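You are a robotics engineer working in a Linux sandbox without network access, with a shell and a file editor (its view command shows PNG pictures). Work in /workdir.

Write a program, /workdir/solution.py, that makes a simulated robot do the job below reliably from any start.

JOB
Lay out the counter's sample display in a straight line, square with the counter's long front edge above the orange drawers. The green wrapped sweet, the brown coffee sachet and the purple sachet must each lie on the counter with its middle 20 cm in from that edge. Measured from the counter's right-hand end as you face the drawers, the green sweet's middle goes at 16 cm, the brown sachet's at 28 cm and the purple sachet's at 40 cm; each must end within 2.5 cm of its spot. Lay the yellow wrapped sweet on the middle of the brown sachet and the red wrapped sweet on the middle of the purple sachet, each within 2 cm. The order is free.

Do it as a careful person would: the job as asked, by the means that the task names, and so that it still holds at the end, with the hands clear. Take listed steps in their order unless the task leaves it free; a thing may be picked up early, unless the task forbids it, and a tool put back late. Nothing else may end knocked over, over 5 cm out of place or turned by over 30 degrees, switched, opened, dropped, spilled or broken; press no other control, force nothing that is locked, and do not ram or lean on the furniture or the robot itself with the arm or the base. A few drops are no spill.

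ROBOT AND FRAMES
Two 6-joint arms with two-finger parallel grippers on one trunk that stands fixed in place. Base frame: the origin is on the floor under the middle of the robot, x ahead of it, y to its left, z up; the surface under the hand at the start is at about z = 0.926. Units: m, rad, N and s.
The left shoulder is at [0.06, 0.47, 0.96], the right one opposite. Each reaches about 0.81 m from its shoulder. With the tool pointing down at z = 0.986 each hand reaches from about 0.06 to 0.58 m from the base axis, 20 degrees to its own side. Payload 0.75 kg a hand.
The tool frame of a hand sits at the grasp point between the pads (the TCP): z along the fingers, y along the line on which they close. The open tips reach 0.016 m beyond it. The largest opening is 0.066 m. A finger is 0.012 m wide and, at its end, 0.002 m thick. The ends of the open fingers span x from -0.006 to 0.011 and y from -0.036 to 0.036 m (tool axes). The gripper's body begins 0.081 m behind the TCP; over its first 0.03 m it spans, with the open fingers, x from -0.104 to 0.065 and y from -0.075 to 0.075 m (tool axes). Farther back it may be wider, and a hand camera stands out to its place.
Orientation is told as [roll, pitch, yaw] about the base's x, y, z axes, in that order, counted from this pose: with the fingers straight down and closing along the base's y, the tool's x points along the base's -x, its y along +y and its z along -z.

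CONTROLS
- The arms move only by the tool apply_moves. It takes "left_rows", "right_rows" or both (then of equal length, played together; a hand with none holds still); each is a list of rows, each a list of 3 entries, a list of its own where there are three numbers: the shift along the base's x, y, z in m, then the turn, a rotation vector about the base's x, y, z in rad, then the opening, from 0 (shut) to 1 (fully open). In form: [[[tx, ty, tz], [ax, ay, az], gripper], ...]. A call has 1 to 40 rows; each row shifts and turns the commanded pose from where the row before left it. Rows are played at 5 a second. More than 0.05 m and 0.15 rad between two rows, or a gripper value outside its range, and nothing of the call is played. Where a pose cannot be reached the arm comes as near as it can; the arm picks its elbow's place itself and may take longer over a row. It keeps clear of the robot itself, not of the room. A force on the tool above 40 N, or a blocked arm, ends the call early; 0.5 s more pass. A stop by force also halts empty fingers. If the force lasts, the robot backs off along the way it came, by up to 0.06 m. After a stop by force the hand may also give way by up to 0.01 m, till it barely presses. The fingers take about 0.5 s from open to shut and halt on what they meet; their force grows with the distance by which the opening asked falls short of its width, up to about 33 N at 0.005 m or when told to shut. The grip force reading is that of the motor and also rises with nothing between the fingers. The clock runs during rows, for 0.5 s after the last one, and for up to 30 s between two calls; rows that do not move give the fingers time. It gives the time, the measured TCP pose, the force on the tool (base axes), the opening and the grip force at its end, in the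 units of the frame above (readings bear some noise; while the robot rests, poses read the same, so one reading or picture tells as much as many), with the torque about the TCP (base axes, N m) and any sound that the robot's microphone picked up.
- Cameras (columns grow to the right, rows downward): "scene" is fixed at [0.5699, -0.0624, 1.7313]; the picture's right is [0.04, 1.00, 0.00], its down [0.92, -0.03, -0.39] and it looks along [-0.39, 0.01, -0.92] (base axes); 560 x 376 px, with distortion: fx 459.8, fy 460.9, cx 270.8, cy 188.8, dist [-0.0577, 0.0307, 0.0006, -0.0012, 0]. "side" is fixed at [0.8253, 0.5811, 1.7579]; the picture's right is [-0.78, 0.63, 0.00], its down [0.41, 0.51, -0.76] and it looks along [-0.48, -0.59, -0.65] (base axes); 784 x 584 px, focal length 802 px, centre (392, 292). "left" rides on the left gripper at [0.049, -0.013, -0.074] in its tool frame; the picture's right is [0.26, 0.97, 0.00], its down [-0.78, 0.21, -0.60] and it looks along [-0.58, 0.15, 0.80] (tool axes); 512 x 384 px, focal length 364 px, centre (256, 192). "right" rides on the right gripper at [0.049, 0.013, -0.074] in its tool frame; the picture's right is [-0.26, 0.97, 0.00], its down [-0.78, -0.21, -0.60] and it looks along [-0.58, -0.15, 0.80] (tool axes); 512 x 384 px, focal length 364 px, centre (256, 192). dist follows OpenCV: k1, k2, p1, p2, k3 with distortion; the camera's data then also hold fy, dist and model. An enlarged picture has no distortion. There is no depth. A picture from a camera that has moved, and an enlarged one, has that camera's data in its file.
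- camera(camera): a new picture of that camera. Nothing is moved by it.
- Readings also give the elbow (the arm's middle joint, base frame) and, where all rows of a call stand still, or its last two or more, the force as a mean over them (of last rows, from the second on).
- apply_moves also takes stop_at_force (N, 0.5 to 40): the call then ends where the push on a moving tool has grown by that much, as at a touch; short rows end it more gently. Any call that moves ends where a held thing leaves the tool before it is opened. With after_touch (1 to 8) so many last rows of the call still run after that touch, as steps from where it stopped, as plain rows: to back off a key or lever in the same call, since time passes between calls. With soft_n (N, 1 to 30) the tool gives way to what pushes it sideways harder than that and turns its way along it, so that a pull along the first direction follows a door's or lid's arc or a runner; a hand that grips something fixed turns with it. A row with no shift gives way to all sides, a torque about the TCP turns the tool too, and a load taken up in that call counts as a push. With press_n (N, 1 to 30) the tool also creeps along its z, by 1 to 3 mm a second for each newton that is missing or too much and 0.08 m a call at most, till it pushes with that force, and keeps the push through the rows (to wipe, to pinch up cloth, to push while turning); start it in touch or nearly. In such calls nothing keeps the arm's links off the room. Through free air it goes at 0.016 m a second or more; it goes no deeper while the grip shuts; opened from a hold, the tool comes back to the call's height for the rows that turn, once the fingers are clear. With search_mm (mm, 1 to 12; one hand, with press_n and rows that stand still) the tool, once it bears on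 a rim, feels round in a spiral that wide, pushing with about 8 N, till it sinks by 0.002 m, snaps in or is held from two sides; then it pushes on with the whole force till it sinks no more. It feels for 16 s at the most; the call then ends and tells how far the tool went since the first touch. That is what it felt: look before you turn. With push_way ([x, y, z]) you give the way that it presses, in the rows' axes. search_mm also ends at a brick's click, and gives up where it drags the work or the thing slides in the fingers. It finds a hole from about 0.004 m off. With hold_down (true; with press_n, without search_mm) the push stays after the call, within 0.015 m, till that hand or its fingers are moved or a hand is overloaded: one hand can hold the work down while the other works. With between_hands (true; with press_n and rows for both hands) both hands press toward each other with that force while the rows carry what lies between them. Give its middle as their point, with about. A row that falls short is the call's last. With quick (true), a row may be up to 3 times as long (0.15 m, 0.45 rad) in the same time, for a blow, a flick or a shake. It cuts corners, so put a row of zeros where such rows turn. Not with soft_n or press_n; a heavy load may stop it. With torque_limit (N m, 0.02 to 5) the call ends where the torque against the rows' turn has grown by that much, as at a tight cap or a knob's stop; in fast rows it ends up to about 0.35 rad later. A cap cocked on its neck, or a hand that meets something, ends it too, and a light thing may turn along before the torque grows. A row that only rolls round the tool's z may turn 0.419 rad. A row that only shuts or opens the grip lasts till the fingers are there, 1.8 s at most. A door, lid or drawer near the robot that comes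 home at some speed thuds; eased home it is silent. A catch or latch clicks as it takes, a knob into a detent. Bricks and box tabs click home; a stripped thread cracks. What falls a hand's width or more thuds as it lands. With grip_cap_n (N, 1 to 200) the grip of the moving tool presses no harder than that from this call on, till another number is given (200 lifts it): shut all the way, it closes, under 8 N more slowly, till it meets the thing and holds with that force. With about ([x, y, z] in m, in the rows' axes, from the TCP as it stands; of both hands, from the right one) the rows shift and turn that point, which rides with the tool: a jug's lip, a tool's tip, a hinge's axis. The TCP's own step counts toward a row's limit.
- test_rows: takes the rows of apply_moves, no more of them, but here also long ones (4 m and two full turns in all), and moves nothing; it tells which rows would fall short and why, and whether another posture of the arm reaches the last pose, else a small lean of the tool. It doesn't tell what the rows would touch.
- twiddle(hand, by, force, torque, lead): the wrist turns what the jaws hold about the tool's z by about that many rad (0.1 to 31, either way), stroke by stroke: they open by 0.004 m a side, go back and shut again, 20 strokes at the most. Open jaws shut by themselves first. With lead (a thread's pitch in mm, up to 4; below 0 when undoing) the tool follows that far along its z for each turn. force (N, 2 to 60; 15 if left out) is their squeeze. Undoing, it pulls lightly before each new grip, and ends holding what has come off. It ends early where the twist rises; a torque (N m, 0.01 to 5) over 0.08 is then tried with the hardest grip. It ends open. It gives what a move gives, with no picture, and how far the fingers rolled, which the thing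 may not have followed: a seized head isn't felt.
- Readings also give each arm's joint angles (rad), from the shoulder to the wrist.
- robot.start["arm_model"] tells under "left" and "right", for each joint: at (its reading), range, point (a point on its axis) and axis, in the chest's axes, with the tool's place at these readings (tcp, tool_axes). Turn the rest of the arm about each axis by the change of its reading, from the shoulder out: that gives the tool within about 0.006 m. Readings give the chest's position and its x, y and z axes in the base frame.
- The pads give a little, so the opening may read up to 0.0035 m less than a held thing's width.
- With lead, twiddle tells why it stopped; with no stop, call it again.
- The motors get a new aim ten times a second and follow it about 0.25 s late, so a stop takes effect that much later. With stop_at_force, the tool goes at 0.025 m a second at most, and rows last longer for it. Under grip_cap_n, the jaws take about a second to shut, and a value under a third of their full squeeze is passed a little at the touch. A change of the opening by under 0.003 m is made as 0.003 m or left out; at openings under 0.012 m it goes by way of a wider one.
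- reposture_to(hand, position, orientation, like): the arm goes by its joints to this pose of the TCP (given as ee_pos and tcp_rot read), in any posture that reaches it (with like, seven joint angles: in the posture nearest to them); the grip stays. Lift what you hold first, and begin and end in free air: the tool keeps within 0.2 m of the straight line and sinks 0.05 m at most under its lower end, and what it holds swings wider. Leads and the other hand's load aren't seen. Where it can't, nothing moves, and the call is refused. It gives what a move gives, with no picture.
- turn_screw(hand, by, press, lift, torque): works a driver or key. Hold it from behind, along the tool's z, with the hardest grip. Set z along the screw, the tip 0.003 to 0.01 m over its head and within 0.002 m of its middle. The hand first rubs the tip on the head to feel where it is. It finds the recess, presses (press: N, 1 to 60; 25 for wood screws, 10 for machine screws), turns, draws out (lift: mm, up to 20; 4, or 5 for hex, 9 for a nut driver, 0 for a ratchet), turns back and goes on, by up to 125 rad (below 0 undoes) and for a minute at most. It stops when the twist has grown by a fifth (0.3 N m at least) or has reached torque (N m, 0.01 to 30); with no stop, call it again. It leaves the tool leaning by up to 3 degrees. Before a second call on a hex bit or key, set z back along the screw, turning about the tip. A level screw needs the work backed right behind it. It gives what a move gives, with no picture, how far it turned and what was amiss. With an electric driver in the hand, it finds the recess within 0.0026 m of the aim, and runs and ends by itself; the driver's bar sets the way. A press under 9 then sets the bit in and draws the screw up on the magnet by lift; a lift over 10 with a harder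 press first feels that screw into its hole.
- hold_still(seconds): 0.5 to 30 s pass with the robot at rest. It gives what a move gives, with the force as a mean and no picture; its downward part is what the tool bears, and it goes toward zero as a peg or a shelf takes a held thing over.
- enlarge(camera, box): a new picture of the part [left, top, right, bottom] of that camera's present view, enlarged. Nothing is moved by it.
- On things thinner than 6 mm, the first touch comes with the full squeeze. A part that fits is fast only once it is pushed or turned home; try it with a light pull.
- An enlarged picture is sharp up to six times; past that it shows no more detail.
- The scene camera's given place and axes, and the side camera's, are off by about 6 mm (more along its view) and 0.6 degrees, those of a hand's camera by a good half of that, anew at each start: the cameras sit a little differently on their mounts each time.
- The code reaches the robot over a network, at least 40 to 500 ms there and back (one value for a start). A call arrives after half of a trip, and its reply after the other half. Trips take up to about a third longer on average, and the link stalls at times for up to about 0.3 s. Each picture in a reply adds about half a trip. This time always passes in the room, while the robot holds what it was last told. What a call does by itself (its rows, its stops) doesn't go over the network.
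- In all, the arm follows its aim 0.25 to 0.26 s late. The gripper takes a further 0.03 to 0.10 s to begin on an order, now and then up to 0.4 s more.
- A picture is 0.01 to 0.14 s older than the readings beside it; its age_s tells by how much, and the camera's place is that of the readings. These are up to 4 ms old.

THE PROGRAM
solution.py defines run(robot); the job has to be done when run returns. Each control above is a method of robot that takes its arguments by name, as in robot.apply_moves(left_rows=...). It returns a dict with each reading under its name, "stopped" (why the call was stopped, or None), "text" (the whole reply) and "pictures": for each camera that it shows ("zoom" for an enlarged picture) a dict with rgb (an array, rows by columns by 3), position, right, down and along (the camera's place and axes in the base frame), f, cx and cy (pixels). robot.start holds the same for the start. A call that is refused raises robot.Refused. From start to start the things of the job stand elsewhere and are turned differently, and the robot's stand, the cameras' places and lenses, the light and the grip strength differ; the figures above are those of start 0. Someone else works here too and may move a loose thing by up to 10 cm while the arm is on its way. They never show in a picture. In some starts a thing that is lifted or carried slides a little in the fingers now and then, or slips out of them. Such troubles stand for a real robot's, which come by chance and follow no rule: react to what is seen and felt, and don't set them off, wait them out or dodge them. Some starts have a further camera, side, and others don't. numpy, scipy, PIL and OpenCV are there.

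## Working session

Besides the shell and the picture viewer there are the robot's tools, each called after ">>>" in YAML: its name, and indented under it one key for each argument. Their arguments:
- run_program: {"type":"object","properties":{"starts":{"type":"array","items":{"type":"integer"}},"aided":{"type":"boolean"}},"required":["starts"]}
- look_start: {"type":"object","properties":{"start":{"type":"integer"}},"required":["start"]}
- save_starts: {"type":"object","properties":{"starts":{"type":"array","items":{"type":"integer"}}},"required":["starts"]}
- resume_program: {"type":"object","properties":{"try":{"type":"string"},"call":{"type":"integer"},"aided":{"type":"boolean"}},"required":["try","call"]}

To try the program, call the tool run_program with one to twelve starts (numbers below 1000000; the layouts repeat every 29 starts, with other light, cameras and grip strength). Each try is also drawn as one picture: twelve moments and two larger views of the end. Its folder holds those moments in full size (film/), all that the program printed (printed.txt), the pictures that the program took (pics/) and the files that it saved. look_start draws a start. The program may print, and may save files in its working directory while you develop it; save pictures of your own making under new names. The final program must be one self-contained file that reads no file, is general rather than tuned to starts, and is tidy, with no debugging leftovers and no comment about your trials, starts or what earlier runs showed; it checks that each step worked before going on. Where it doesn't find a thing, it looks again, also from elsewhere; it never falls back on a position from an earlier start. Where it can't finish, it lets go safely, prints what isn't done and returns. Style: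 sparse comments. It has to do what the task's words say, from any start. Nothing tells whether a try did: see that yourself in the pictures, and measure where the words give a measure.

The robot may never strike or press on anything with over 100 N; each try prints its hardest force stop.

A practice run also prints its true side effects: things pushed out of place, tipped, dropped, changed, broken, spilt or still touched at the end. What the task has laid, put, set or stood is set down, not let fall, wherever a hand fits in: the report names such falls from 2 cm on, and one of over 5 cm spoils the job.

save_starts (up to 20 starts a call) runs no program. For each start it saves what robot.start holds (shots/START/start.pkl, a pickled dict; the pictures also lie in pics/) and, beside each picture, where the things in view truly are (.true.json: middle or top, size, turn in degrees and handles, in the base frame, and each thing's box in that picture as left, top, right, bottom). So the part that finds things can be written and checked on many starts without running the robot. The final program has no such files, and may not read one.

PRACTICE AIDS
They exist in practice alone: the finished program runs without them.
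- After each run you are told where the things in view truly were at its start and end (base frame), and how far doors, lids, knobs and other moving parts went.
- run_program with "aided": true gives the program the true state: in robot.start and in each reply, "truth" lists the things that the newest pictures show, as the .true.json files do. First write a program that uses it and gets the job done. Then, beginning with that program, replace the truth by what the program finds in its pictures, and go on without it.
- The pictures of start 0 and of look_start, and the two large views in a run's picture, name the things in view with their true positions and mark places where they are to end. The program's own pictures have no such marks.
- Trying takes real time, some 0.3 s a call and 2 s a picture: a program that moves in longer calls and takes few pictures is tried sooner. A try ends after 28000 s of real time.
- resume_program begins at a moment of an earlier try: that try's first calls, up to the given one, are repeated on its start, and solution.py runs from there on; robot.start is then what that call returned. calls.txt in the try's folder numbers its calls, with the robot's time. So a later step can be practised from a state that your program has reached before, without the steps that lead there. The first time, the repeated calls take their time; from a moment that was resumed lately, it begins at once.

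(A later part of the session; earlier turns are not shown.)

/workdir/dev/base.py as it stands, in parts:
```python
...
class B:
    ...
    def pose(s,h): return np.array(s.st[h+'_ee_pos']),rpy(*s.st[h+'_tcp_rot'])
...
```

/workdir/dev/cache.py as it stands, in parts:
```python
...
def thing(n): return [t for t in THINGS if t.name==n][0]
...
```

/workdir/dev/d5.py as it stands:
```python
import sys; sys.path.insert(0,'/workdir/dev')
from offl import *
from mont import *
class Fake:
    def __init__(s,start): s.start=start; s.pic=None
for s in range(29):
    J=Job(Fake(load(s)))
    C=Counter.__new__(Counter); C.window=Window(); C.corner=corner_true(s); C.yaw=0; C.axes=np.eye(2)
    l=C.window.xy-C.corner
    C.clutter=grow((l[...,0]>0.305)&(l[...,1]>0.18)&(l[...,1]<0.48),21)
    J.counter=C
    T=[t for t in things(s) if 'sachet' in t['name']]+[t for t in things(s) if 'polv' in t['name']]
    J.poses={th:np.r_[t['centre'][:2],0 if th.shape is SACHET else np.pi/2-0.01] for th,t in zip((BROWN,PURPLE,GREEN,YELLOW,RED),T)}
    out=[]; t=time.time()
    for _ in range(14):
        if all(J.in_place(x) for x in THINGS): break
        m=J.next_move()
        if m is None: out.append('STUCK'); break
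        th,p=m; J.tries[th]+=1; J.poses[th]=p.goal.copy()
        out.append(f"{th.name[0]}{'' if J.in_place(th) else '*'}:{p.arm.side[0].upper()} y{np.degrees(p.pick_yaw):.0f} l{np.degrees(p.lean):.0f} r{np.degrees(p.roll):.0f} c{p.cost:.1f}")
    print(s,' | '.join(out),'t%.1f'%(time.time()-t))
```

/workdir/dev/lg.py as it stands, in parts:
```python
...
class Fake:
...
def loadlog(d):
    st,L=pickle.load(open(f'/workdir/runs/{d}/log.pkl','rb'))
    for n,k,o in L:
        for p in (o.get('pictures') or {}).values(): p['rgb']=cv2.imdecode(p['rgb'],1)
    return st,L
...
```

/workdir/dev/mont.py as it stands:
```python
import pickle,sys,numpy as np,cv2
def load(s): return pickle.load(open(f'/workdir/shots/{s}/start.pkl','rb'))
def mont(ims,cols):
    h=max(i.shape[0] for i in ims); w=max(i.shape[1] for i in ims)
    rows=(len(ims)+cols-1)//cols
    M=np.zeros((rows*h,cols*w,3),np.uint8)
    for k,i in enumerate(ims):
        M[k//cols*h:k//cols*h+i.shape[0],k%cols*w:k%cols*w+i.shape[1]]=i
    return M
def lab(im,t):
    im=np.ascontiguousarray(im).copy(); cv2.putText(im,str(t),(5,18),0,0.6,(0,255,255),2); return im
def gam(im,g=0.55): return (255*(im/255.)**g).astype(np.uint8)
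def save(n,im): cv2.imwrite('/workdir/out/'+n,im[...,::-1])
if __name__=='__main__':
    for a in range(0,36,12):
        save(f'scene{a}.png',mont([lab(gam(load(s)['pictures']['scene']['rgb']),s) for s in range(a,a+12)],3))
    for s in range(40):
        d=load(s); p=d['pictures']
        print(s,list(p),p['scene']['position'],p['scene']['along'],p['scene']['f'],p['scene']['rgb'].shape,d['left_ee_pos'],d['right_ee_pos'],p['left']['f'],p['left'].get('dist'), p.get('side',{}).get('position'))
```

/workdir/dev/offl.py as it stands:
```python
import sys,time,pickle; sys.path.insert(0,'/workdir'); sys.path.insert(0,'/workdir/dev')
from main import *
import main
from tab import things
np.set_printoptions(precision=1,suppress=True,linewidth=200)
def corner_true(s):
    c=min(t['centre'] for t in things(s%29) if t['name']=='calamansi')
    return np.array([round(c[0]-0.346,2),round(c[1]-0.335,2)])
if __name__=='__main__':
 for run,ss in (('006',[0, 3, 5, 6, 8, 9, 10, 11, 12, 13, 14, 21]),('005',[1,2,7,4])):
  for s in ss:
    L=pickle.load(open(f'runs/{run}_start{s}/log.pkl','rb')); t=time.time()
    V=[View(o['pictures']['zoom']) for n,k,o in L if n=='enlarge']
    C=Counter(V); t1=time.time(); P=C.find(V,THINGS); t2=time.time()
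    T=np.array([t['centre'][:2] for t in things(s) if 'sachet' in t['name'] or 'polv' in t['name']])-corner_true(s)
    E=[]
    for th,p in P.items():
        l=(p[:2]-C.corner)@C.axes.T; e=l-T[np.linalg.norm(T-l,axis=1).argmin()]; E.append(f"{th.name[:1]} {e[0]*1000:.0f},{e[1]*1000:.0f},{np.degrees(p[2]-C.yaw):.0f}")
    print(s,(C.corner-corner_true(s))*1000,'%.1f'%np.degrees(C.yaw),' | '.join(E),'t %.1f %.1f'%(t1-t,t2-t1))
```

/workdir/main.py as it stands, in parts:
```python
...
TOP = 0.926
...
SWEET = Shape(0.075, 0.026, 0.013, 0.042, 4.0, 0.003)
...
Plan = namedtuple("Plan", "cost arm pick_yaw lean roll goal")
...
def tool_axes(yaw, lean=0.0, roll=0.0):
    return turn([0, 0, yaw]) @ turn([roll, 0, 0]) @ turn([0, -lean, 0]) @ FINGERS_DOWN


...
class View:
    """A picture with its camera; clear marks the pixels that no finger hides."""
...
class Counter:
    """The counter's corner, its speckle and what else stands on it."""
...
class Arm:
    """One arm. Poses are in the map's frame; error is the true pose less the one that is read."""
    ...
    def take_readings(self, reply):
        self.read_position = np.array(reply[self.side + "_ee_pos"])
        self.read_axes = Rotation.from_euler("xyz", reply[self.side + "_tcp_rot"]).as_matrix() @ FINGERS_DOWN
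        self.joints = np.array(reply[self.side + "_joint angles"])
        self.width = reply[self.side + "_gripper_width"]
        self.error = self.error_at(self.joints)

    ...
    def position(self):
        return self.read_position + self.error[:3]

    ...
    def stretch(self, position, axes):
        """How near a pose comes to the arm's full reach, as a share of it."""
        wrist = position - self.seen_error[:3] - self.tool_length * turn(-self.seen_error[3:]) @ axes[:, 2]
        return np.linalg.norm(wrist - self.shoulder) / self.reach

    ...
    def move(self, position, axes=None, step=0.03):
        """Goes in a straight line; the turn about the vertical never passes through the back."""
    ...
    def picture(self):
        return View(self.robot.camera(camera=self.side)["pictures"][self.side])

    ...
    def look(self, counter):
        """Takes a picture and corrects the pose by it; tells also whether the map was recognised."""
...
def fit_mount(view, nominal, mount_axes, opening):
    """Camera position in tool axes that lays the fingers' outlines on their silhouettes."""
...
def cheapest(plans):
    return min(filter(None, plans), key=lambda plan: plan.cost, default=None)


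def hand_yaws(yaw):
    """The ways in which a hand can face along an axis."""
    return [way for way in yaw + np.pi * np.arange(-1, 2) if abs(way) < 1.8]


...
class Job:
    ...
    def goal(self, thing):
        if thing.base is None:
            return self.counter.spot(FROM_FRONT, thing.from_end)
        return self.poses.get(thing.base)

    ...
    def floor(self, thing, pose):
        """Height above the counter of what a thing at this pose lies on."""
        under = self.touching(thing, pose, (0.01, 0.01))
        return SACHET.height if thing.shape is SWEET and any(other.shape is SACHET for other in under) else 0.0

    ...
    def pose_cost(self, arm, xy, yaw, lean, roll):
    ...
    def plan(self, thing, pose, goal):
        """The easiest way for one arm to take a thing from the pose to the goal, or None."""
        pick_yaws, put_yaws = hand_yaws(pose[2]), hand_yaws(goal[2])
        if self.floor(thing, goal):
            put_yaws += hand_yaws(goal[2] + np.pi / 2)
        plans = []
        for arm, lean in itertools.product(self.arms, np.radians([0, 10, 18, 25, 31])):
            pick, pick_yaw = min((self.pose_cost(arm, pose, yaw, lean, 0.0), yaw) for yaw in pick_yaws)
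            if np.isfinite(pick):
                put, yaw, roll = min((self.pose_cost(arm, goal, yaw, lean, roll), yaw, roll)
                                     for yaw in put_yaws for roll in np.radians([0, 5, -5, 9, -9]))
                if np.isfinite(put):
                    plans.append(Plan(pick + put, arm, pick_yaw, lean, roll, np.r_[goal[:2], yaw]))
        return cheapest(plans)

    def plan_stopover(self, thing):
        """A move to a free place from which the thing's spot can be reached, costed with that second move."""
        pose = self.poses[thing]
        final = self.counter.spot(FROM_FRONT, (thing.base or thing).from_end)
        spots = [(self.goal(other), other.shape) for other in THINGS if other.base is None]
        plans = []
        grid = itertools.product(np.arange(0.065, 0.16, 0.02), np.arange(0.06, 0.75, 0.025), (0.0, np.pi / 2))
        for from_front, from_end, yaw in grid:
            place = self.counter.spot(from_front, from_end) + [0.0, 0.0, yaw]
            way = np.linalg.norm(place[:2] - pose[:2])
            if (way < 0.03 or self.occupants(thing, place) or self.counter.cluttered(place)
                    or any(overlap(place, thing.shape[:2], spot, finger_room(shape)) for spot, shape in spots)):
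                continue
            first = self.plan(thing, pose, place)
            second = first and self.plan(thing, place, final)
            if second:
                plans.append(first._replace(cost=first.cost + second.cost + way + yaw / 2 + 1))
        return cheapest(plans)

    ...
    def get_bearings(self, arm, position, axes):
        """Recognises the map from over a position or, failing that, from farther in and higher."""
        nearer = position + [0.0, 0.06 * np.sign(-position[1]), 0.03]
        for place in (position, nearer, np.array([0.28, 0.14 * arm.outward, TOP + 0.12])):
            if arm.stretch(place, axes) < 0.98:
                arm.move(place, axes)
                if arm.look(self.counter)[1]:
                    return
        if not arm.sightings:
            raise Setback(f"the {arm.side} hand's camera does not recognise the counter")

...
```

>>> run_program:
  starts: [235,237,240,241,243,244,249,252,253,254,255,256]

```text
start 235: the program ran to its end; ended at 369 s after 192 calls; force stops 0; side effects: none; picture: runs/024_start235/film.png
truly, at the start (base frame, m): coffee sachet middle [0.43, 0.129, 0.93], turned -90.0 degrees; halo-halo counter top [0.58, 0.7, 0.926], turned -90.0 degrees; ube powder sachet middle [0.321, 0.175, 0.93], turned -90.0 degrees; wrapped polvoron middle [0.274, 0.014, 0.932], turned -90.0 degrees; wrapped polvoron middle [0.27, -0.171, 0.932], turned -90.0 degrees; wrapped polvoron middle [0.317, -0.3, 0.932], turned -90.0 degrees; calamansi middle [0.577, -0.116, 0.943], turned -137.0 degrees; calamansi middle [0.576, -0.015, 0.943], turned -75.0 degrees; calamansi middle [0.583, -0.075, 0.943], turned 57.0 degrees; calamansi middle [0.594, 0.017, 0.943], turned 105.0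 degrees; calamansi middle [0.606, 0.048, 0.943], turned 157.0 degrees; calamansi middle [0.598, -0.041, 0.943], turned -124.0 degrees; calamansi middle [0.616, -0.079, 0.943], turned -139.0 degrees; calamansi middle [0.613, -0.011, 0.943], turned -169.0 degrees; calamansi middle [0.633, 0.071, 0.943], turned 60.0 degrees; calamansi middle [0.631, 0.018, 0.943], turned -125.0 degrees
truly, at the end (base frame, m): coffee sachet middle [0.429, -0.072, 0.93], turned 90.0 degrees; halo-halo counter top [0.58, 0.7, 0.926], turned -90.0 degrees; ube powder sachet middle [0.43, 0.052, 0.93], turned -90.0 degrees; wrapped polvoron middle [0.427, -0.191, 0.932], turned 180.0 degrees; wrapped polvoron middle [0.428, -0.071, 0.941], turned 90.0 degrees; wrapped polvoron middle [0.431, 0.052, 0.941], turned 90.0 degrees; halo-halo glass middle [0.58, 0.65, 0.992], turned -90.0 degrees; ice cube middle [0.61, 0.497, 0.953], turned -90.0 degrees; ice bowl middle [0.61, 0.48, 0.955], turned -90.0 degrees; ice cube middle [0.61, 0.464, 0.953], turned -90.0 degrees; halo-halo glass middle [0.61, 0.75, 0.992], turned -90.0 degrees
The display is laid out.

start 237: the program ran to its end; ended at 320 s after 199 calls; force stops 0; side effects: none; picture: runs/024_start237/film.png
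truly, at the start (base frame, m): coffee sachet middle [0.337, 0.071, 0.93], turned -90.0 degrees; ube powder sachet middle [0.321, 0.259, 0.93], turned -90.0 degrees; wrapped polvoron middle [0.369, -0.036, 0.932], turned -90.0 degrees; wrapped polvoron middle [0.312, -0.05, 0.932], turned -90.0 degrees; wrapped polvoron middle [0.383, -0.165, 0.932], turned -90.0 degrees; calamansi middle [0.627, -0.066, 0.943], turned -137.0 degrees; calamansi middle [0.626, 0.035, 0.943], turned -75.0 degrees; calamansi middle [0.633, -0.025, 0.943], turned 57.0 degrees; calamansi middle [0.645, 0.067, 0.943], turned 105.0 degrees; calamansi middle [0.648, 0.009, 0.943], turned -124.0 degrees; calamansi middle [0.663, 0.038, 0.943], turned -169.0 degrees; calamansi middle [0.666, -0.029, 0.943], turned -139.0 degrees
truly, at the end (base frame, m): coffee sachet middle [0.48, -0.018, 0.93], turned -90.0 degrees; ube powder sachet middle [0.48, 0.099, 0.93], turned -90.0 degrees; wrapped polvoron middle [0.479, -0.139, 0.932], turned -180.0 degrees; wrapped polvoron middle [0.485, -0.017, 0.941], turned -90.0 degrees; wrapped polvoron middle [0.479, 0.098, 0.941], turned 180.0 degrees
truly, parts that move: straw drawer slides from 0 (shut) to 370 (open) mm: 0 at the start, 0 to 0 on the way, 0 at the end
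The display is laid out.

start 240: the program ran to its end; ended at 270 s after 175 calls; force stops 0; side effects: none; picture: runs/024_start240/film.png
truly, at the start (base frame, m): coffee sachet middle [0.361, 0.246, 0.93], turned -90.0 degrees; ube powder sachet middle [0.416, 0.35, 0.93], turned -90.0 degrees; wrapped polvoron middle [0.33, 0.022, 0.932], turned -90.0 degrees; wrapped polvoron middle [0.363, -0.101, 0.932], turned -90.0 degrees; wrapped polvoron middle [0.344, -0.207, 0.932], turned -90.0 degrees; calamansi middle [0.576, 0.085, 0.943], turned -75.0 degrees; calamansi middle [0.594, 0.117, 0.943], turned 105.0 degrees; calamansi middle [0.606, 0.148, 0.943], turned 157.0 degrees; calamansi middle [0.577, -0.016, 0.943], turned -137.0 degrees; calamansi middle [0.598, 0.059, 0.943], turned -124.0 degrees; calamansi middle [0.583, 0.025, 0.943], turned 57.0 degrees; calamansi middle [0.613, 0.089, 0.943], turned -169.0 degrees; calamansi middle [0.633, 0.171, 0.943], turned 60.0 degrees; calamansi middle [0.631, 0.118, 0.943], turned -125.0 degrees; calamansi middle [0.616, 0.021, 0.943], turned -139.0 degrees; calamansi middle [0.631, 0.051, 0.943], turned -59.0 degrees
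truly, at the end (base frame, m): coffee sachet middle [0.429, 0.034, 0.93], turned -90.0 degrees; ube powder sachet middle [0.429, 0.156, 0.93], turned -90.0 degrees; wrapped polvoron middle [0.431, -0.088, 0.932], turned 180.0 degrees; wrapped polvoron middle [0.429, 0.033, 0.941], turned -90.0 degrees; wrapped polvoron middle [0.43, 0.155, 0.941], turned 89.0 degrees; ice cube middle [0.61, 0.564, 0.953], turned -90.0 degrees; ice bowl middle [0.61, 0.58, 0.955], turned -90.0 degrees; juice dish middle [0.59, 0.37, 0.937], turned -90.0 degrees
Looking again: the yellow sweet is not where it was
The display is laid out.

start 241: the program ran to its end; ended at 253 s after 169 calls; force stops 0; side effects: none; picture: runs/024_start241/film.png
truly, at the start (base frame, m): coffee sachet middle [0.426, 0.048, 0.93], turned -90.0 degrees; ube powder sachet middle [0.268, 0.195, 0.93], turned -90.0 degrees; wrapped polvoron middle [0.264, -0.029, 0.932], turned -90.0 degrees; wrapped polvoron middle [0.328, -0.075, 0.932], turned -90.0 degrees; wrapped polvoron middle [0.475, -0.286, 0.932], turned -90.0 degrees; calamansi middle [0.577, -0.116, 0.943], turned -137.0 degrees; calamansi middle [0.583, -0.075, 0.943], turned 57.0 degrees; calamansi middle [0.576, -0.015, 0.943], turned -75.0 degrees; calamansi middle [0.598, -0.041, 0.943], turned -124.0 degrees; calamansi middle [0.616, -0.079, 0.943], turned -139.0 degrees; calamansi middle [0.594, 0.017, 0.943], turned 105.0 degrees; calamansi middle [0.631, -0.109, 0.943], turned -4.0 degrees; calamansi middle [0.606, 0.048, 0.943], turned 157.0 degrees; calamansi middle [0.613, -0.012, 0.943], turned -169.0 degrees; calamansi middle [0.631, -0.049, 0.943], turned -59.0 degrees; calamansi middle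 [0.656, -0.082, 0.943], turned -134.0 degrees
truly, at the end (base frame, m): coffee sachet middle [0.427, -0.069, 0.93], turned 90.0 degrees; ube powder sachet middle [0.429, 0.052, 0.93], turned -90.0 degrees; wrapped polvoron middle [0.428, -0.188, 0.932], turned 1.0 degrees; wrapped polvoron middle [0.428, -0.069, 0.941], turned -90.0 degrees; wrapped polvoron middle [0.43, 0.052, 0.941], turned -90.0 degrees; ice bowl middle [0.61, 0.48, 0.955], turned -90.0 degrees
truly, parts that move: straw drawer slides from 0 (shut) to 370 (open) mm: 0 at the start, 0 to 0 on the way, 0 at the end
The display is laid out.

start 243: the program ran to its end; ended at 375 s after 216 calls; force stops 0; side effects: none; picture: runs/024_start243/film.png
truly, at the start (base frame, m): coffee sachet middle [0.415, 0.052, 0.93], turned -90.0 degrees; ube powder sachet middle [0.453, 0.221, 0.93], turned -90.0 degrees; wrapped polvoron middle [0.349, -0.038, 0.932], turned -90.0 degrees; wrapped polvoron middle [0.39, -0.14, 0.932], turned -90.0 degrees; wrapped polvoron middle [0.489, -0.218, 0.932], turned -90.0 degrees; calamansi middle [0.627, -0.066, 0.943], turned -137.0 degrees; calamansi middle [0.633, -0.025, 0.943], turned 57.0 degrees; calamansi middle [0.626, 0.035, 0.943], turned -75.0 degrees; calamansi middle [0.644, 0.067, 0.943], turned 105.0 degrees; calamansi middle [0.666, -0.029, 0.943], turned -139.0 degrees; calamansi middle [0.648, 0.009, 0.943], turned -124.0 degrees; calamansi middle [0.681, -0.059, 0.943], turned -4.0 degrees; calamansi middle [0.656, 0.098, 0.943], turned 157.0 degrees; calamansi middle [0.663, 0.039, 0.943], turned -169.0 degrees; mango middle [0.72, -0.21, 0.952], turned -10.0 degrees; calamansi middle [0.681, 0.001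, 0.943], turned -59.0 degrees
truly, at the end (base frame, m): coffee sachet middle [0.478, -0.021, 0.93], turned 91.0 degrees; ube powder sachet middle [0.477, 0.095, 0.93], turned -90.0 degrees; wrapped polvoron middle [0.476, -0.143, 0.932], turned -180.0 degrees; wrapped polvoron middle [0.481, -0.021, 0.941], turned -90.0 degrees; wrapped polvoron middle [0.479, 0.097, 0.941], turned -180.0 degrees
Looking again: stopped in row 18 (left hand): the held thing left the tool; the commanded pose is now the measured one
The display is laid out.

start 244: the program ran to its end; ended at 232 s after 147 calls; force stops 0; side effects: none; picture: runs/024_start244/film.png
truly, at the start (base frame, m): coffee sachet middle [0.349, 0.0, 0.93], turned -90.0 degrees; ube powder sachet middle [0.393, 0.122, 0.93], turned -90.0 degrees; wrapped polvoron middle [0.361, -0.178, 0.932], turned -90.0 degrees; wrapped polvoron middle [0.279, -0.166, 0.932], turned -90.0 degrees; wrapped polvoron middle [0.469, -0.301, 0.932], turned -90.0 degrees; calamansi middle [0.577, -0.116, 0.943], turned -137.0 degrees; calamansi middle [0.583, -0.075, 0.943], turned 57.0 degrees; calamansi middle [0.576, -0.015, 0.943], turned -75.0 degrees; calamansi middle [0.598, -0.041, 0.943], turned -124.0 degrees; calamansi middle [0.616, -0.079, 0.943], turned -139.0 degrees; calamansi middle [0.631, -0.109, 0.943], turned -4.0 degrees; calamansi middle [0.594, 0.017, 0.943], turned 105.0 degrees; calamansi middle [0.606, 0.048, 0.943], turned 157.0 degrees; calamansi middle [0.613, -0.011, 0.943], turned -169.0 degrees; calamansi middle [0.631, -0.049, 0.943], turned -59.0 degrees; calamansi middle [0.656, -0.082, 0.943], turned -134.0 degrees
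truly, at the end (base frame, m): coffee sachet middle [0.432, -0.064, 0.93], turned -90.0 degrees; ube powder sachet middle [0.432, 0.057, 0.93], turned -90.0 degrees; wrapped polvoron middle [0.428, -0.186, 0.932], turned 0.0 degrees; wrapped polvoron middle [0.43, -0.065, 0.941], turned 89.0 degrees; wrapped polvoron middle [0.435, 0.058, 0.941], turned -89.0 degrees; halo-halo glass middle [0.58, 0.65, 0.992], turned -90.0 degrees; ice cube middle [0.61, 0.497, 0.953], turned -90.0 degrees; ice bowl middle [0.61, 0.48, 0.955], turned -90.0 degrees; ice cube middle [0.61, 0.464, 0.953], turned -90.0 degrees; halo-halo glass middle [0.61, 0.75, 0.992], turned -90.0 degrees
truly, parts that move: linen drawer slides from 0 (shut) to 370 (open) mm: 0 at the start, 0 to 0 on the way, 0 at the end
The display is laid out.

start 249: the program ran to its end; ended at 343 s after 195 calls; force stops 0; side effects: none; picture: runs/024_start249/film.png
truly, at the start (base frame, m): coffee sachet middle [0.404, 0.107, 0.93], turned -90.0 degrees; ube powder sachet middle [0.323, 0.182, 0.93], turned -90.0 degrees; wrapped polvoron middle [0.304, 0.051, 0.932], turned -90.0 degrees; wrapped polvoron middle [0.27, -0.116, 0.932], turned -90.0 degrees; wrapped polvoron middle [0.353, -0.207, 0.932], turned -90.0 degrees; calamansi middle [0.577, -0.116, 0.943], turned -137.0 degrees; calamansi middle [0.583, -0.075, 0.943], turned 57.0 degrees; calamansi middle [0.576, -0.015, 0.943], turned -75.0 degrees; calamansi middle [0.598, -0.041, 0.943], turned -124.0 degrees; calamansi middle [0.616, -0.079, 0.943], turned -139.0 degrees; calamansi middle [0.594, 0.017, 0.943], turned 105.0 degrees; calamansi middle [0.631, -0.109, 0.943], turned -4.0 degrees; calamansi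 middle [0.606, 0.048, 0.943], turned 157.0 degrees; calamansi middle [0.613, -0.011, 0.943], turned -169.0 degrees; calamansi middle [0.631, -0.049, 0.943], turned -59.0 degrees; calamansi middle [0.633, 0.071, 0.943], turned 60.0 degrees
truly, at the end (base frame, m): coffee sachet middle [0.429, -0.067, 0.93], turned 91.0 degrees; ube powder sachet middle [0.428, 0.051, 0.93], turned -89.0 degrees; wrapped polvoron middle [0.428, -0.188, 0.932], turned -180.0 degrees; wrapped polvoron middle [0.429, -0.067, 0.941], turned 0.0 degrees; wrapped polvoron middle [0.428, 0.05, 0.941], turned -89.0 degrees; ice bowl middle [0.61, 0.48, 0.955], turned -90.0 degrees
The display is laid out.

start 252: the program ran to its end; ended at 359 s after 225 calls; force stops 0; side effects: none; picture: runs/024_start252/film.png
truly, at the start (base frame, m): coffee sachet middle [0.357, 0.153, 0.93], turned -90.0 degrees; ube powder sachet middle [0.354, 0.307, 0.93], turned -90.0 degrees; wrapped polvoron middle [0.308, -0.024, 0.932], turned -90.0 degrees; wrapped polvoron middle [0.351, -0.051, 0.932], turned -90.0 degrees; wrapped polvoron middle [0.492, -0.26, 0.932], turned -90.0 degrees; calamansi middle [0.627, -0.066, 0.943], turned -137.0 degrees; calamansi middle [0.633, -0.025, 0.943], turned 57.0 degrees; calamansi middle [0.626, 0.035, 0.943], turned -75.0 degrees; calamansi middle [0.644, 0.067, 0.943], turned 105.0 degrees; calamansi middle [0.648, 0.009, 0.943], turned -124.0 degrees; calamansi middle [0.656, 0.098, 0.943], turned 157.0 degrees; calamansi middle [0.666, -0.029, 0.943], turned -139.0 degrees; calamansi middle [0.681, -0.059, 0.943], turned -4.0 degrees; calamansi middle [0.663, 0.039, 0.943], turned -169.0 degrees; calamansi middle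 [0.681, 0.001, 0.943], turned -59.0 degrees
truly, at the end (base frame, m): coffee sachet middle [0.48, -0.016, 0.93], turned 92.0 degrees; ube powder sachet middle [0.482, 0.102, 0.93], turned -90.0 degrees; wrapped polvoron middle [0.481, -0.139, 0.932], turned -179.0 degrees; wrapped polvoron middle [0.48, -0.014, 0.941], turned -86.0 degrees; wrapped polvoron middle [0.484, 0.102, 0.941], turned -179.0 degrees
Looking again: the brown sachet is not where it was
Looking again: stopped in row 12 (left hand): the held thing left the tool; the commanded pose is now the measured one
The display is laid out.

start 253: the program ran to its end; ended at 250 s after 168 calls; force stops 0; side effects: none; picture: runs/024_start253/film.png
truly, at the start (base frame, m): coffee sachet middle [0.439, 0.018, 0.93], turned -90.0 degrees; ube powder sachet middle [0.326, 0.161, 0.93], turned -90.0 degrees; wrapped polvoron middle [0.307, -0.126, 0.932], turned -90.0 degrees; wrapped polvoron middle [0.345, -0.087, 0.932], turned -90.0 degrees; wrapped polvoron middle [0.303, -0.331, 0.932], turned -90.0 degrees; calamansi middle [0.627, -0.166, 0.943], turned -137.0 degrees; calamansi middle [0.633, -0.125, 0.943], turned 57.0 degrees; calamansi middle [0.626, -0.065, 0.943], turned -75.0 degrees; calamansi middle [0.648, -0.091, 0.943], turned -124.0 degrees; calamansi middle [0.644, -0.033, 0.943], turned 105.0 degrees; calamansi middle [0.666, -0.129, 0.943], turned -139.0 degrees; calamansi middle [0.656, -0.002, 0.943], turned 157.0 degrees; calamansi middle [0.681, -0.159, 0.943], turned -4.0 degrees; calamansi middle [0.663, -0.062, 0.943], turned -169.0 degrees; calamansi middle [0.681, -0.099, 0.943], turned -59.0 degrees; calamansi middle [0.683, 0.021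, 0.943], turned 60.0 degrees
truly, at the end (base frame, m): coffee sachet middle [0.482, -0.117, 0.93], turned -90.0 degrees; ube powder sachet middle [0.477, 0.005, 0.93], turned -91.0 degrees; wrapped polvoron middle [0.477, -0.238, 0.932], turned -1.0 degrees; wrapped polvoron middle [0.479, -0.118, 0.941], turned 1.0 degrees; wrapped polvoron middle [0.475, 0.005, 0.941], turned -92.0 degrees
truly, parts that move: straw drawer slides from 0 (shut) to 370 (open) mm: 0 at the start, 0 to 0 on the way, 0 at the end
The display is laid out.

start 254: the program ran to its end; ended at 315 s after 178 calls; force stops 0; side effects: none; picture: runs/024_start254/film.png
truly, at the start (base frame, m): coffee sachet middle [0.459, 0.13, 0.93], turned -90.0 degrees; halo-halo counter top [0.63, 0.75, 0.926], turned -90.0 degrees; ube powder sachet middle [0.43, 0.201, 0.93], turned -90.0 degrees; wrapped polvoron middle [0.315, -0.097, 0.932], turned -90.0 degrees; wrapped polvoron middle [0.36, -0.223, 0.932], turned -90.0 degrees; wrapped polvoron middle [0.496, -0.227, 0.932], turned -90.0 degrees; halo-halo glass middle [0.63, 0.7, 0.992], turned -90.0 degrees; halo-halo glass middle [0.66, 0.8, 0.992], turned -90.0 degrees; calamansi middle [0.627, -0.066, 0.943], turned -137.0 degrees; calamansi middle [0.633, -0.025, 0.943], turned 57.0 degrees; ice bowl middle [0.66, 0.53, 0.955], turned -90.0 degrees; calamansi middle [0.626, 0.035, 0.943], turned -75.0 degrees; calamansi middle [0.648, 0.009, 0.943], turned -124.0 degrees; calamansi middle [0.666, -0.029, 0.943], turned -139.0 degrees; calamansi middle [0.681, -0.059, 0.943], turned -4.0 degrees; calamansi middle [0.644, 0.067, 0.943], turned 105.0 degrees
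truly, at the end (base frame, m): coffee sachet middle [0.479, -0.02, 0.93], turned -92.0 degrees; ube powder sachet middle [0.478, 0.105, 0.93], turned -89.0 degrees; wrapped polvoron middle [0.479, -0.139, 0.932], turned 0.0 degrees; wrapped polvoron middle [0.479, -0.019, 0.941], turned -93.0 degrees; wrapped polvoron middle [0.478, 0.105, 0.941], turned -179.0 degrees
Looking again: the red sweet is not where it was
The display is laid out.

start 255: the program ran to its end; ended at 359 s after 219 calls; force stops 0; side effects: none; picture: runs/024_start255/film.png
truly, at the start (base frame, m): coffee sachet middle [0.426, -0.013, 0.93], turned -90.0 degrees; halo-halo counter top [0.58, 0.65, 0.926], turned -90.0 degrees; ube powder sachet middle [0.363, 0.139, 0.93], turned -90.0 degrees; wrapped polvoron middle [0.365, -0.166, 0.932], turned -90.0 degrees; wrapped polvoron middle [0.324, -0.179, 0.932], turned -90.0 degrees; wrapped polvoron middle [0.362, -0.285, 0.932], turned -90.0 degrees; halo-halo glass middle [0.58, 0.6, 0.992], turned -90.0 degrees; halo-halo glass middle [0.61, 0.7, 0.992], turned -90.0 degrees; calamansi middle [0.577, -0.166, 0.943], turned -137.0 degrees; ice cube middle [0.61, 0.447, 0.953], turned -90.0 degrees; ice bowl middle [0.61, 0.43, 0.955], turned -90.0 degrees; sago tub middle [0.6, 0.87, 0.963], turned -90.0 degrees; calamansi middle [0.583, -0.125, 0.943], turned 57.0 degrees; ice cube middle [0.61, 0.414, 0.953], turned -90.0 degrees; calamansi middle [0.576, -0.065, 0.943], turned -75.0 degrees; calamansi middle [0.616, -0.129, 0.943], turned -139.0 degrees
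truly, at the end (base frame, m): coffee sachet middle [0.429, -0.121, 0.93], turned -90.0 degrees; ube powder sachet middle [0.429, 0.002, 0.93], turned -90.0 degrees; wrapped polvoron middle [0.43, -0.24, 0.932], turned 1.0 degrees; wrapped polvoron middle [0.429, -0.12, 0.941], turned -90.0 degrees; wrapped polvoron middle [0.429, 0.004, 0.941], turned -89.0 degrees; halo-halo glass middle [0.58, 0.6, 0.992], turned -90.0 degrees; ice cube middle [0.61, 0.447, 0.953], turned -90.0 degrees; ice bowl middle [0.61, 0.43, 0.955], turned -90.0 degrees; ice cube middle [0.61, 0.414, 0.953], turned -90.0 degrees
Looking again: the left hand's camera does not recognise the counter
Looking again: the left hand's camera does not recognise the counter
Looking again: the left hand's camera does not recognise the counter
Looking again: the left hand's camera does not recognise the counter
Looking again: the left hand's camera does not recognise the counter
The display is laid out.

start 256: the program ran to its end; ended at 322 s after 202 calls; force stops 0; side effects: none; picture: runs/024_start256/film.png
truly, at the start (base frame, m): coffee sachet middle [0.314, 0.067, 0.93], turned -90.0 degrees; ube powder sachet middle [0.45, 0.217, 0.93], turned -90.0 degrees; wrapped polvoron middle [0.389, -0.093, 0.932], turned -90.0 degrees; wrapped polvoron middle [0.438, -0.23, 0.932], turned -90.0 degrees; wrapped polvoron middle [0.308, -0.243, 0.932], turned -90.0 degrees; calamansi middle [0.626, 0.035, 0.943], turned -75.0 degrees; calamansi middle [0.627, -0.066, 0.943], turned -137.0 degrees; calamansi middle [0.645, 0.067, 0.943], turned 105.0 degrees; calamansi middle [0.633, -0.025, 0.943], turned 57.0 degrees; calamansi middle [0.648, 0.009, 0.943], turned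 -124.0 degrees; calamansi middle [0.656, 0.098, 0.943], turned 157.0 degrees; calamansi middle [0.663, 0.038, 0.943], turned -169.0 degrees; calamansi middle [0.666, -0.029, 0.943], turned -139.0 degrees; calamansi middle [0.681, 0.068, 0.943], turned -125.0 degrees; calamansi middle [0.683, 0.121, 0.943], turned 60.0 degrees; calamansi middle [0.681, 0.001, 0.943], turned -59.0 degrees
truly, at the end (base frame, m): coffee sachet middle [0.477, -0.022, 0.93], turned -88.0 degrees; ube powder sachet middle [0.478, 0.098, 0.93], turned -90.0 degrees; wrapped polvoron middle [0.476, -0.139, 0.932], turned -180.0 degrees; wrapped polvoron middle [0.473, -0.025, 0.941], turned -178.0 degrees; wrapped polvoron middle [0.479, 0.097, 0.941], turned 180.0 degrees
truly, parts that move: linen drawer slides from 0 (shut) to 370 (open) mm: 0 at the start, 0 to 0 on the way, 0 at the end
Looking again: the brown sachet is not where it was
The display is laid out.
```

```bash
cd /workdir && grep -n "mount\|look\|MOVE\|SETBACK" runs/024_start255/notes.txt | cut -c1-140 | head -52; cat dev/lg.py
```

```text
3:   9.0 #3 mount right [-0.8  0.5  7. ]
6:  18.1 #6 mount left [ 1.8  3.  -4.8]
8:  18.1 #14 MOVE brown sachet right yaw 0 lean 31 roll 0 cost 2.4 from (429.5 -16.5 0) to (319.0 -44.0 -0)
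10:  33.7 #16   look True [ 4.2 -9.6  0. ] [0.1 3.2 0.9] tip 60.7
12:  36.1 #18   look True [ 4.7 -9.6 -0.3] [0.  3.1 0.7] tip 41.7
15:  38.6 #20   look True [  4.8 -10.1  -0.6] [0.3 2.9 0.9] tip 17.3
23:  51.5 #29   look False [  3.9 -10.9  -1.5] [-0.2  3.1  0.3] tip 14.1
33:  71.8 #41 MOVE purple sachet left yaw 0 lean 31 roll -5 cost 1.9 from (366.5 135.5 0) to (434.0 -4.0 -0)
35:  78.4 #43   look False [0. 0. 0.] [0. 0. 0.] tip 61.3
37:  81.2 #45   look False [0. 0. 0.] [0. 0. 0.] tip 90.2
39:  84.2 #47   look False [0. 0. 0.] [0. 0. 0.] tip 102.2
40:  84.2 #47 SETBACK the left hand's camera does not recognise the counter
43:  89.1 #51 MOVE purple sachet left yaw -0 lean 31 roll -5 cost 1.9 from (366.5 135.5 -0) to (434.0 -4.0 -0)
45:  96.1 #53   look False [0. 0. 0.] [0. 0. 0.] tip 60.5
47:  99.1 #55   look False [0. 0. 0.] [0. 0. 0.] tip 91.1
49: 102.1 #57   look False [0. 0. 0.] [0. 0. 0.] tip 100.3
50: 102.1 #57 SETBACK the left hand's camera does not recognise the counter
53: 107.1 #61 MOVE purple sachet left yaw -0 lean 31 roll -5 cost 1.9 from (366.5 135.5 -0) to (434.0 -4.0 -0)
55: 113.8 #63   look False [0. 0. 0.] [0. 0. 0.] tip 61.8
57: 116.8 #65   look False [0. 0. 0.] [0. 0. 0.] tip 91.3
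59: 120.0 #67   look False [0. 0. 0.] [0. 0. 0.] tip 101.9
60: 120.0 #67 SETBACK the left hand's camera does not recognise the counter
63: 125.2 #71 MOVE purple sachet left yaw 0 lean 31 roll -5 cost 1.9 from (366.5 135.5 0) to (434.0 -4.0 -0)
65: 132.2 #73   look False [0. 0. 0.] [0. 0. 0.] tip 61.5
67: 135.2 #75   look False [0. 0. 0.] [0. 0. 0.] tip 91.6
69: 138.5 #77   look False [0. 0. 0.] [0. 0. 0.] tip 100.8
70: 138.5 #77 SETBACK the left hand's camera does not recognise the counter
73: 143.7 #81 MOVE purple sachet left yaw -0 lean 31 roll -5 cost 1.9 from (366.5 135.5 -0) to (434.0 -4.0 -0)
75: 150.4 #83   look False [0. 0. 0.] [0. 0. 0.] tip 62.5
77: 153.6 #85   look False [0. 0. 0.] [0. 0. 0.] tip 91.1
79: 156.6 #87   look False [0. 0. 0.] [0. 0. 0.] tip 100.6
80: 156.6 #87 SETBACK the left hand's camera does not recognise the counter
83: 161.5 #91 MOVE purple sachet left yaw -0 lean 31 roll -5 cost 1.9 from (366.5 135.5 -0) to (434.0 -4.0 -0)
85: 168.7 #93   look False [0. 0. 0.] [0. 0. 0.] tip 60.8
87: 171.5 #95   look True [10.9 -9.9 12.5] [ 2.9 -6.  -1.7] tip 101.4
89: 175.8 #97   look True [ 11.9 -10.1   9. ] [ 4.1 -5.3 -3.4] tip 35.0
92: 178.4 #99   look True [ 10.  -11.3   8.3] [ 4.7 -4.9 -3.4] tip 19.2
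100: 191.5 #108   look True [ 4.7 -9.7  5.7] [ 4.6 -5.9 -2.3] tip 15.9
108: 204.4 #118 MOVE red sweet right yaw 90 lean 31 roll 0 cost 1.1 from (365.3 -291.5 90) to (432.7 -2.0 91)
110: 211.8 #120   look True [ 5.5 -4.1  6. ] [ 3.  -1.   0.4] tip 58.8
112: 214.4 #122   look True [ 5.6 -4.5  6.2] [ 2.9 -0.6  0.4] tip 39.5
115: 216.9 #124   look True [ 5.6 -4.6  6.3] [ 2.7 -0.2  0.3] tip 20.4
123: 232.0 #133   look True [ 5.3 -6.8  7.8] [2.1 1.2 1.2] tip 31.2
131: 244.4 #143 MOVE green sweet right yaw -90 lean 0 roll 0 cost 0.0 from (367.5 -171.5 -90) to (434.0 -244.0 -0)
133: 251.4 #145   look True [ 2.5 -7.5  2.7] [2.2 2.4 1.4] tip 61.5
135: 253.6 #147   look True [ 2.2 -7.1  2.6] [2.2 2.4 1.2] tip 38.2
138: 255.7 #149   look True [ 2.2 -6.8  2.3] [2.1 2.2 1. ] tip 19.0
147: 272.5 #159   look True [ 2.7 -5.4  1.7] [2.4 2.1 0.9] tip 28.9
156: 285.5 #170 MOVE brown sachet right yaw -0 lean 0 roll 0 cost 0.1 from (318.4 -44.5 -0) to (434.0 -124.0 -0)
158: 292.7 #172   look True [ 3.  -7.2  4. ] [1.5 3.1 1.6] tip 63.1
160: 294.9 #174   look True [ 3.  -7.   3.9] [1.5 3.1 1.5] tip 39.2
163: 297.0 #176   look True [ 2.6 -6.9  3.4] [1.6 2.8 1.4] tip 13.4
import sys,pickle; sys.path.insert(0,'/workdir'); sys.path.insert(0,'/workdir/dev')
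from main import *
import main
np.set_printoptions(precision=1,suppress=True,linewidth=200)
class Fake:
    Refused=Exception
    def __init__(s,start): s.start=start; s.pic=None
    def camera(s,camera): return s.pic
def loadlog(d):
    st,L=pickle.load(open(f'/workdir/runs/{d}/log.pkl','rb'))
    for n,k,o in L:
        for p in (o.get('pictures') or {}).values(): p['rgb']=cv2.imdecode(p['rgb'],1)
    return st,L
def slacks(d):
    st,L=pickle.load(open(f'/workdir/runs/{d}/log.pkl','rb'))
    out={'left':[],'right':[]}
    arms={s:Arm(Fake(st),s) for s in out}
    cmd={s:(a.read_position.copy(),a.read_axes.copy()) for s,a in arms.items()}
    for i,(n,k,o) in enumerate(L):
        if n!='apply_moves': continue
        s='left' if 'left_rows' in k else 'right'; a=arms[s]; q0=a.joints
        p,R=cmd[s]
        for sh,rv,g in k[s+'_rows']: p=p+sh; R=turn(rv)@R
        a.take_readings(o)
        if o['stopped']: p,R=a.read_position,a.read_axes
        cmd[s]=(p,R)
        fp,fR,J=a.forward(a.joints)
        try: qc=a.inverse(fp+(p-a.read_position),R@a.read_axes.T@fR,a.joints)
        except Setback: continue
        W=np.r_[o[s+'_ft_force'],o[s+'_moment']]
        out[s].append(dict(i=i+1,q=a.joints,dq=a.joints-q0,slack=qc-a.joints,tau=J.T@W,fk=fp-a.read_position,p=a.read_position,stretch=a.stretch(a.read_position,a.read_axes)))
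    return out
if __name__=='__main__':
    S=slacks(sys.argv[1]); 
    for r in S[sys.argv[2]][int(sys.argv[3]):int(sys.argv[4])]:
        k=[0,1,3,4,5,6]
        print(r['i'],'%.2f'%r['stretch'],'dq',(r['dq'][k]*1000).round().astype(int),'slack',r['slack'][k]*1000,'tau',np.array2string(r['tau'][k],precision=2),'fk',r['fk']*1000)
```

```bash
cd /workdir && cat > dev/cold.py <<'EOF'
import sys,glob,re,os; sys.path.insert(0,'/workdir/dev')
from lg import *
from multiprocessing import Pool
def one(d):
    st,L=loadlog(d); R=Fake(st); arms={s:Arm(R,s) for s in('left','right')}
    known={int(m[1]):np.r_[np.array(m[2].split(),float)/1000,np.radians(np.array(m[3].split(),float))] for m in re.finditer(r'#(\d+)\s+look True \[(.*?)\] \[(.*?)\]',open(f'runs/{d}/notes.txt').read())}
    Z=[];C=None;out=[];first=True
    for i,(n,k,o) in enumerate(L,1):
        if n!='enlarge' and Z:
            C=C or Counter(Z); Z=[]; first=True
        if n=='apply_moves': arms['left' if 'left_rows' in k else 'right'].take_readings(o)
        elif n=='enlarge': Z.append(View(o['pictures']['zoom']) if C is None else 0)
        elif n=='camera':
            A=arms[k['camera']]; R.pic=o
            if C is None:
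                m,c=fit_mount(A.picture(),A.nominal_mount,A.mount_axes,A.width)
                if c>0.25: A.mount=m
            elif first:
                first=False
                A.sightings=[];A.seen_error=np.zeros(6);A.joint_errors=np.zeros(7);A.error=np.zeros(6)
                lean=np.degrees(np.arccos(-A.read_axes[2,2]))
                v,ok=A.look(C); e=known.get(i)
                out.append((d,i,lean,ok,None if e is None else np.degrees(np.linalg.norm(e[3:5])),None if e is None or not ok else np.abs(A.error-e)[:3].max()*1000))
    return out
if __name__=='__main__':
    D=[os.path.basename(p) for p in sorted(glob.glob('runs/024_*')+glob.glob('runs/013_*')+glob.glob('runs/012_*'))]
    with Pool(2) as P: R=sum(P.map(one,D),[])
    for lo,hi in((-1,5),(5,14),(14,22),(22,28),(28,40)):
        r=[x for x in R if lo<=x[2]<hi]
        print(lo,len(r),'fail',[(x[0][4:],x[1],x[4] and round(x[4],1)) for x in r if not x[3]],'maxdev %.1f'%max(x[5] or 0 for x in r))
EOF
time OMP_NUM_THREADS=1 python3 dev/cold.py 2>&1 | sed 's/np.float64//g'
```

```text
-1 43 fail [] maxdev 0.6
5 22 fail [] maxdev 0.5
14 49 fail [] maxdev 0.5
22 21 fail [] maxdev 0.4
28 81 fail [('start81', 93, None), ('start244', 95, (6.6)), ('start255', 43, None), ('start255', 53, None), ('start255', 63, None), ('start255', 73, None), ('start255', 83, None), ('start255', 93, None)] maxdev 2.6
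real	1m12.847s
user	2m16.397s
sys	0m4.001s
```

```bash
cd /workdir && python3 - <<'EOF'
s=open('main.py').read()
def rep(a,b):
    global s
    assert s.count(a)==1,(s.count(a),a)
    s=s.replace(a,b)
rep('''        """Recognises the map from over a position or, failing that, from farther in and higher."""
        nearer = position + [0.0, 0.06 * np.sign(-position[1]), 0.03]
        for place in (position, nearer, np.array([0.28, 0.14 * arm.outward, TOP + 0.12])):
            if arm.stretch(place, axes) < 0.98:
                arm.move(place, axes)
''','''        """Recognises the map from over a position or, failing that, from where the camera looks down steeply."""
        steep = [(np.array([0.30, y * arm.outward, TOP + 0.12]), tool_axes(0.0, -0.2)) for y in (0.12, 0.22)]
        for viewpoint in [(position, axes)] + steep:
            if arm.stretch(*viewpoint) < 0.98:
                arm.move(*viewpoint)
''')
rep('''                put, yaw, roll = min((self.pose_cost(arm, goal, yaw, lean, roll), yaw, roll)
                                     for yaw in put_yaws for roll in np.radians([0, 5, -5, 9, -9]))
''','''                # A sachet laid crosswise for the other hand faces that hand's way, so its print ends upright.
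                yaws = [yaw for yaw in put_yaws if thing.shape is SWEET or yaw * arm.outward > -1]
                put, yaw, roll = min((self.pose_cost(arm, goal, yaw, lean, roll), yaw, roll)
                                     for yaw in yaws for roll in np.radians([0, 5, -5, 9, -9]))
''')
rep("way + yaw / 2 + 1","way + yaw + 1")
open('main.py','w').write(s)
EOF
python3 dev/d5.py > out/plan_new.txt; diff <(sed 's/ t[0-9.]*$//' out/plan_old.txt) <(sed 's/ t[0-9.]*$//' out/plan_new.txt) | grep '^[>]' | cut -c1-220; python3 dev/d6.py; OMP_NUM_THREADS=1 python3 dev/d7.py | grep -v " 2[13] 0.9[0-5].*ghR"
```

```text
> 2 b*:L y0 l0 r0 c1.9 | b:R y0 l18 r0 c0.6 | p:L y0 l18 r0 c0.8 | g:R y-91 l0 r0 c0.0 | r*:R y89 l0 r0 c2.2 | r:L y0 l18 r0 c0.8 | y:R y89 l18 r0 c0.6
> 5 b*:L y0 l0 r0 c4.8 | b:R y90 l31 r5 c2.2 | p:L y0 l18 r0 c0.7 | g:R y89 l10 r0 c0.4 | r*:R y89 l31 r0 c3.4 | r:L y0 l25 r0 c1.0 | y:R y89 l31 r-5 c1.9
> 8 b:L y0 l25 r0 c1.1 | p:L y0 l0 r0 c0.0 | r*:R y89 l0 r0 c3.6 | r:L y-90 l25 r0 c0.9 | y:R y89 l31 r0 c1.8 | g:R y89 l18 r0 c0.6
> 9 b*:L y0 l18 r0 c4.2 | b:R y0 l31 r0 c2.3 | p:L y0 l18 r0 c0.8 | g:R y-91 l0 r0 c0.0 | r:R y89 l31 r-9 c2.5 | y:R y89 l18 r0 c0.6
> 11 g:R y89 l10 r0 c0.4 | b*:L y0 l18 r0 c3.8 | b:R y0 l31 r5 c2.1 | p:L y0 l18 r0 c0.7 | r*:R y89 l10 r0 c2.9 | r:L y0 l25 r0 c1.1 | y:R y89 l31 r-5 c1.9
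> 20 b*:L y0 l0 r0 c5.1 | b:R y90 l31 r5 c2.4 | p:L y0 l18 r0 c0.7 | g:R y89 l10 r0 c0.4 | r*:R y89 l31 r0 c3.6 | r:L y0 l18 r0 c0.7 | y:R y89 l31 r-5 c1.9
> 21 b*:L y0 l31 r0 c3.4 | b:R y0 l25 r0 c1.0 | p:L y0 l31 r-9 c2.8 | r:R y89 l31 r-9 c2.4 | g:R y-91 l0 r0 c0.0 | y:R y89 l18 r0 c0.6
21 0.008 0.008 0.961 b*L4.0 bR1.2 pL5.1 rR3.0 gR0.0 yR0.7
13 0.015 0.015 0.966 gR0.3 b*L7.4 bR5.4 pL2.0 r*R4.6 rL2.0 yR1.3
21 0.015 0.015 0.976 gR0.0 b*L5.6 bR1.4 yR0.9 pL8.2 rR6.0
166 21 0.954 b*L3.4 bR1.0 pL2.6 rR3.7 !g yhR0.6 gR0.0
258 26 0.931 bL2.4 pL0.3 !g r*R2.1 rL0.7 yhR1.0 gR0.0
[  0   0   0   0   0   0  27 139  99  24   1]
```

```bash
cd /workdir && python3 - <<'EOF'
s=open('main.py').read()
def rep(a,b):
    global s
    assert s.count(a)==1,(s.count(a),a)
    s=s.replace(a,b)
old=s[s.index("        pick_yaws, put_yaws = hand_yaws"):s.index("    def plan_stopover")]
new='''        put_yaws = hand_yaws(goal[2]) + (hand_yaws(goal[2] + np.pi / 2) if self.floor(thing, goal) else [])
        plans = []
        for arm, lean in itertools.product(self.arms, np.radians([0, 10, 18, 25, 31])):
            pick, pick_yaw = min((self.pose_cost(arm, pose, yaw, lean, 0.0), yaw) for yaw in hand_yaws(pose[2]))
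            # A sachet that is laid crosswise faces the way of the hand that takes it on, so it ends upright.
            yaws = [yaw for yaw in put_yaws if thing.shape is SWEET or yaw * arm.outward > -1]
            if np.isfinite(pick) and yaws:
                put, yaw, roll = min((self.pose_cost(arm, goal, yaw, lean, roll), yaw, roll)
                                     for yaw in yaws for roll in np.radians([0, 5, -5, 9, -9]))
                if np.isfinite(put):
                    plans.append(Plan(pick + put, arm, pick_yaw, lean, roll, np.r_[goal[:2], yaw]))
        return cheapest(plans)

'''
s=s.replace(old,new)
open('main.py','w').write(s)
EOF
python3 dev/d5.py | sed 's/ t[0-9.]*$//' | diff - <(sed 's/ t[0-9.]*$//' out/plan_new.txt) && echo same; cat main.py dev/dbg.py > solution.py
```

```text
same
```

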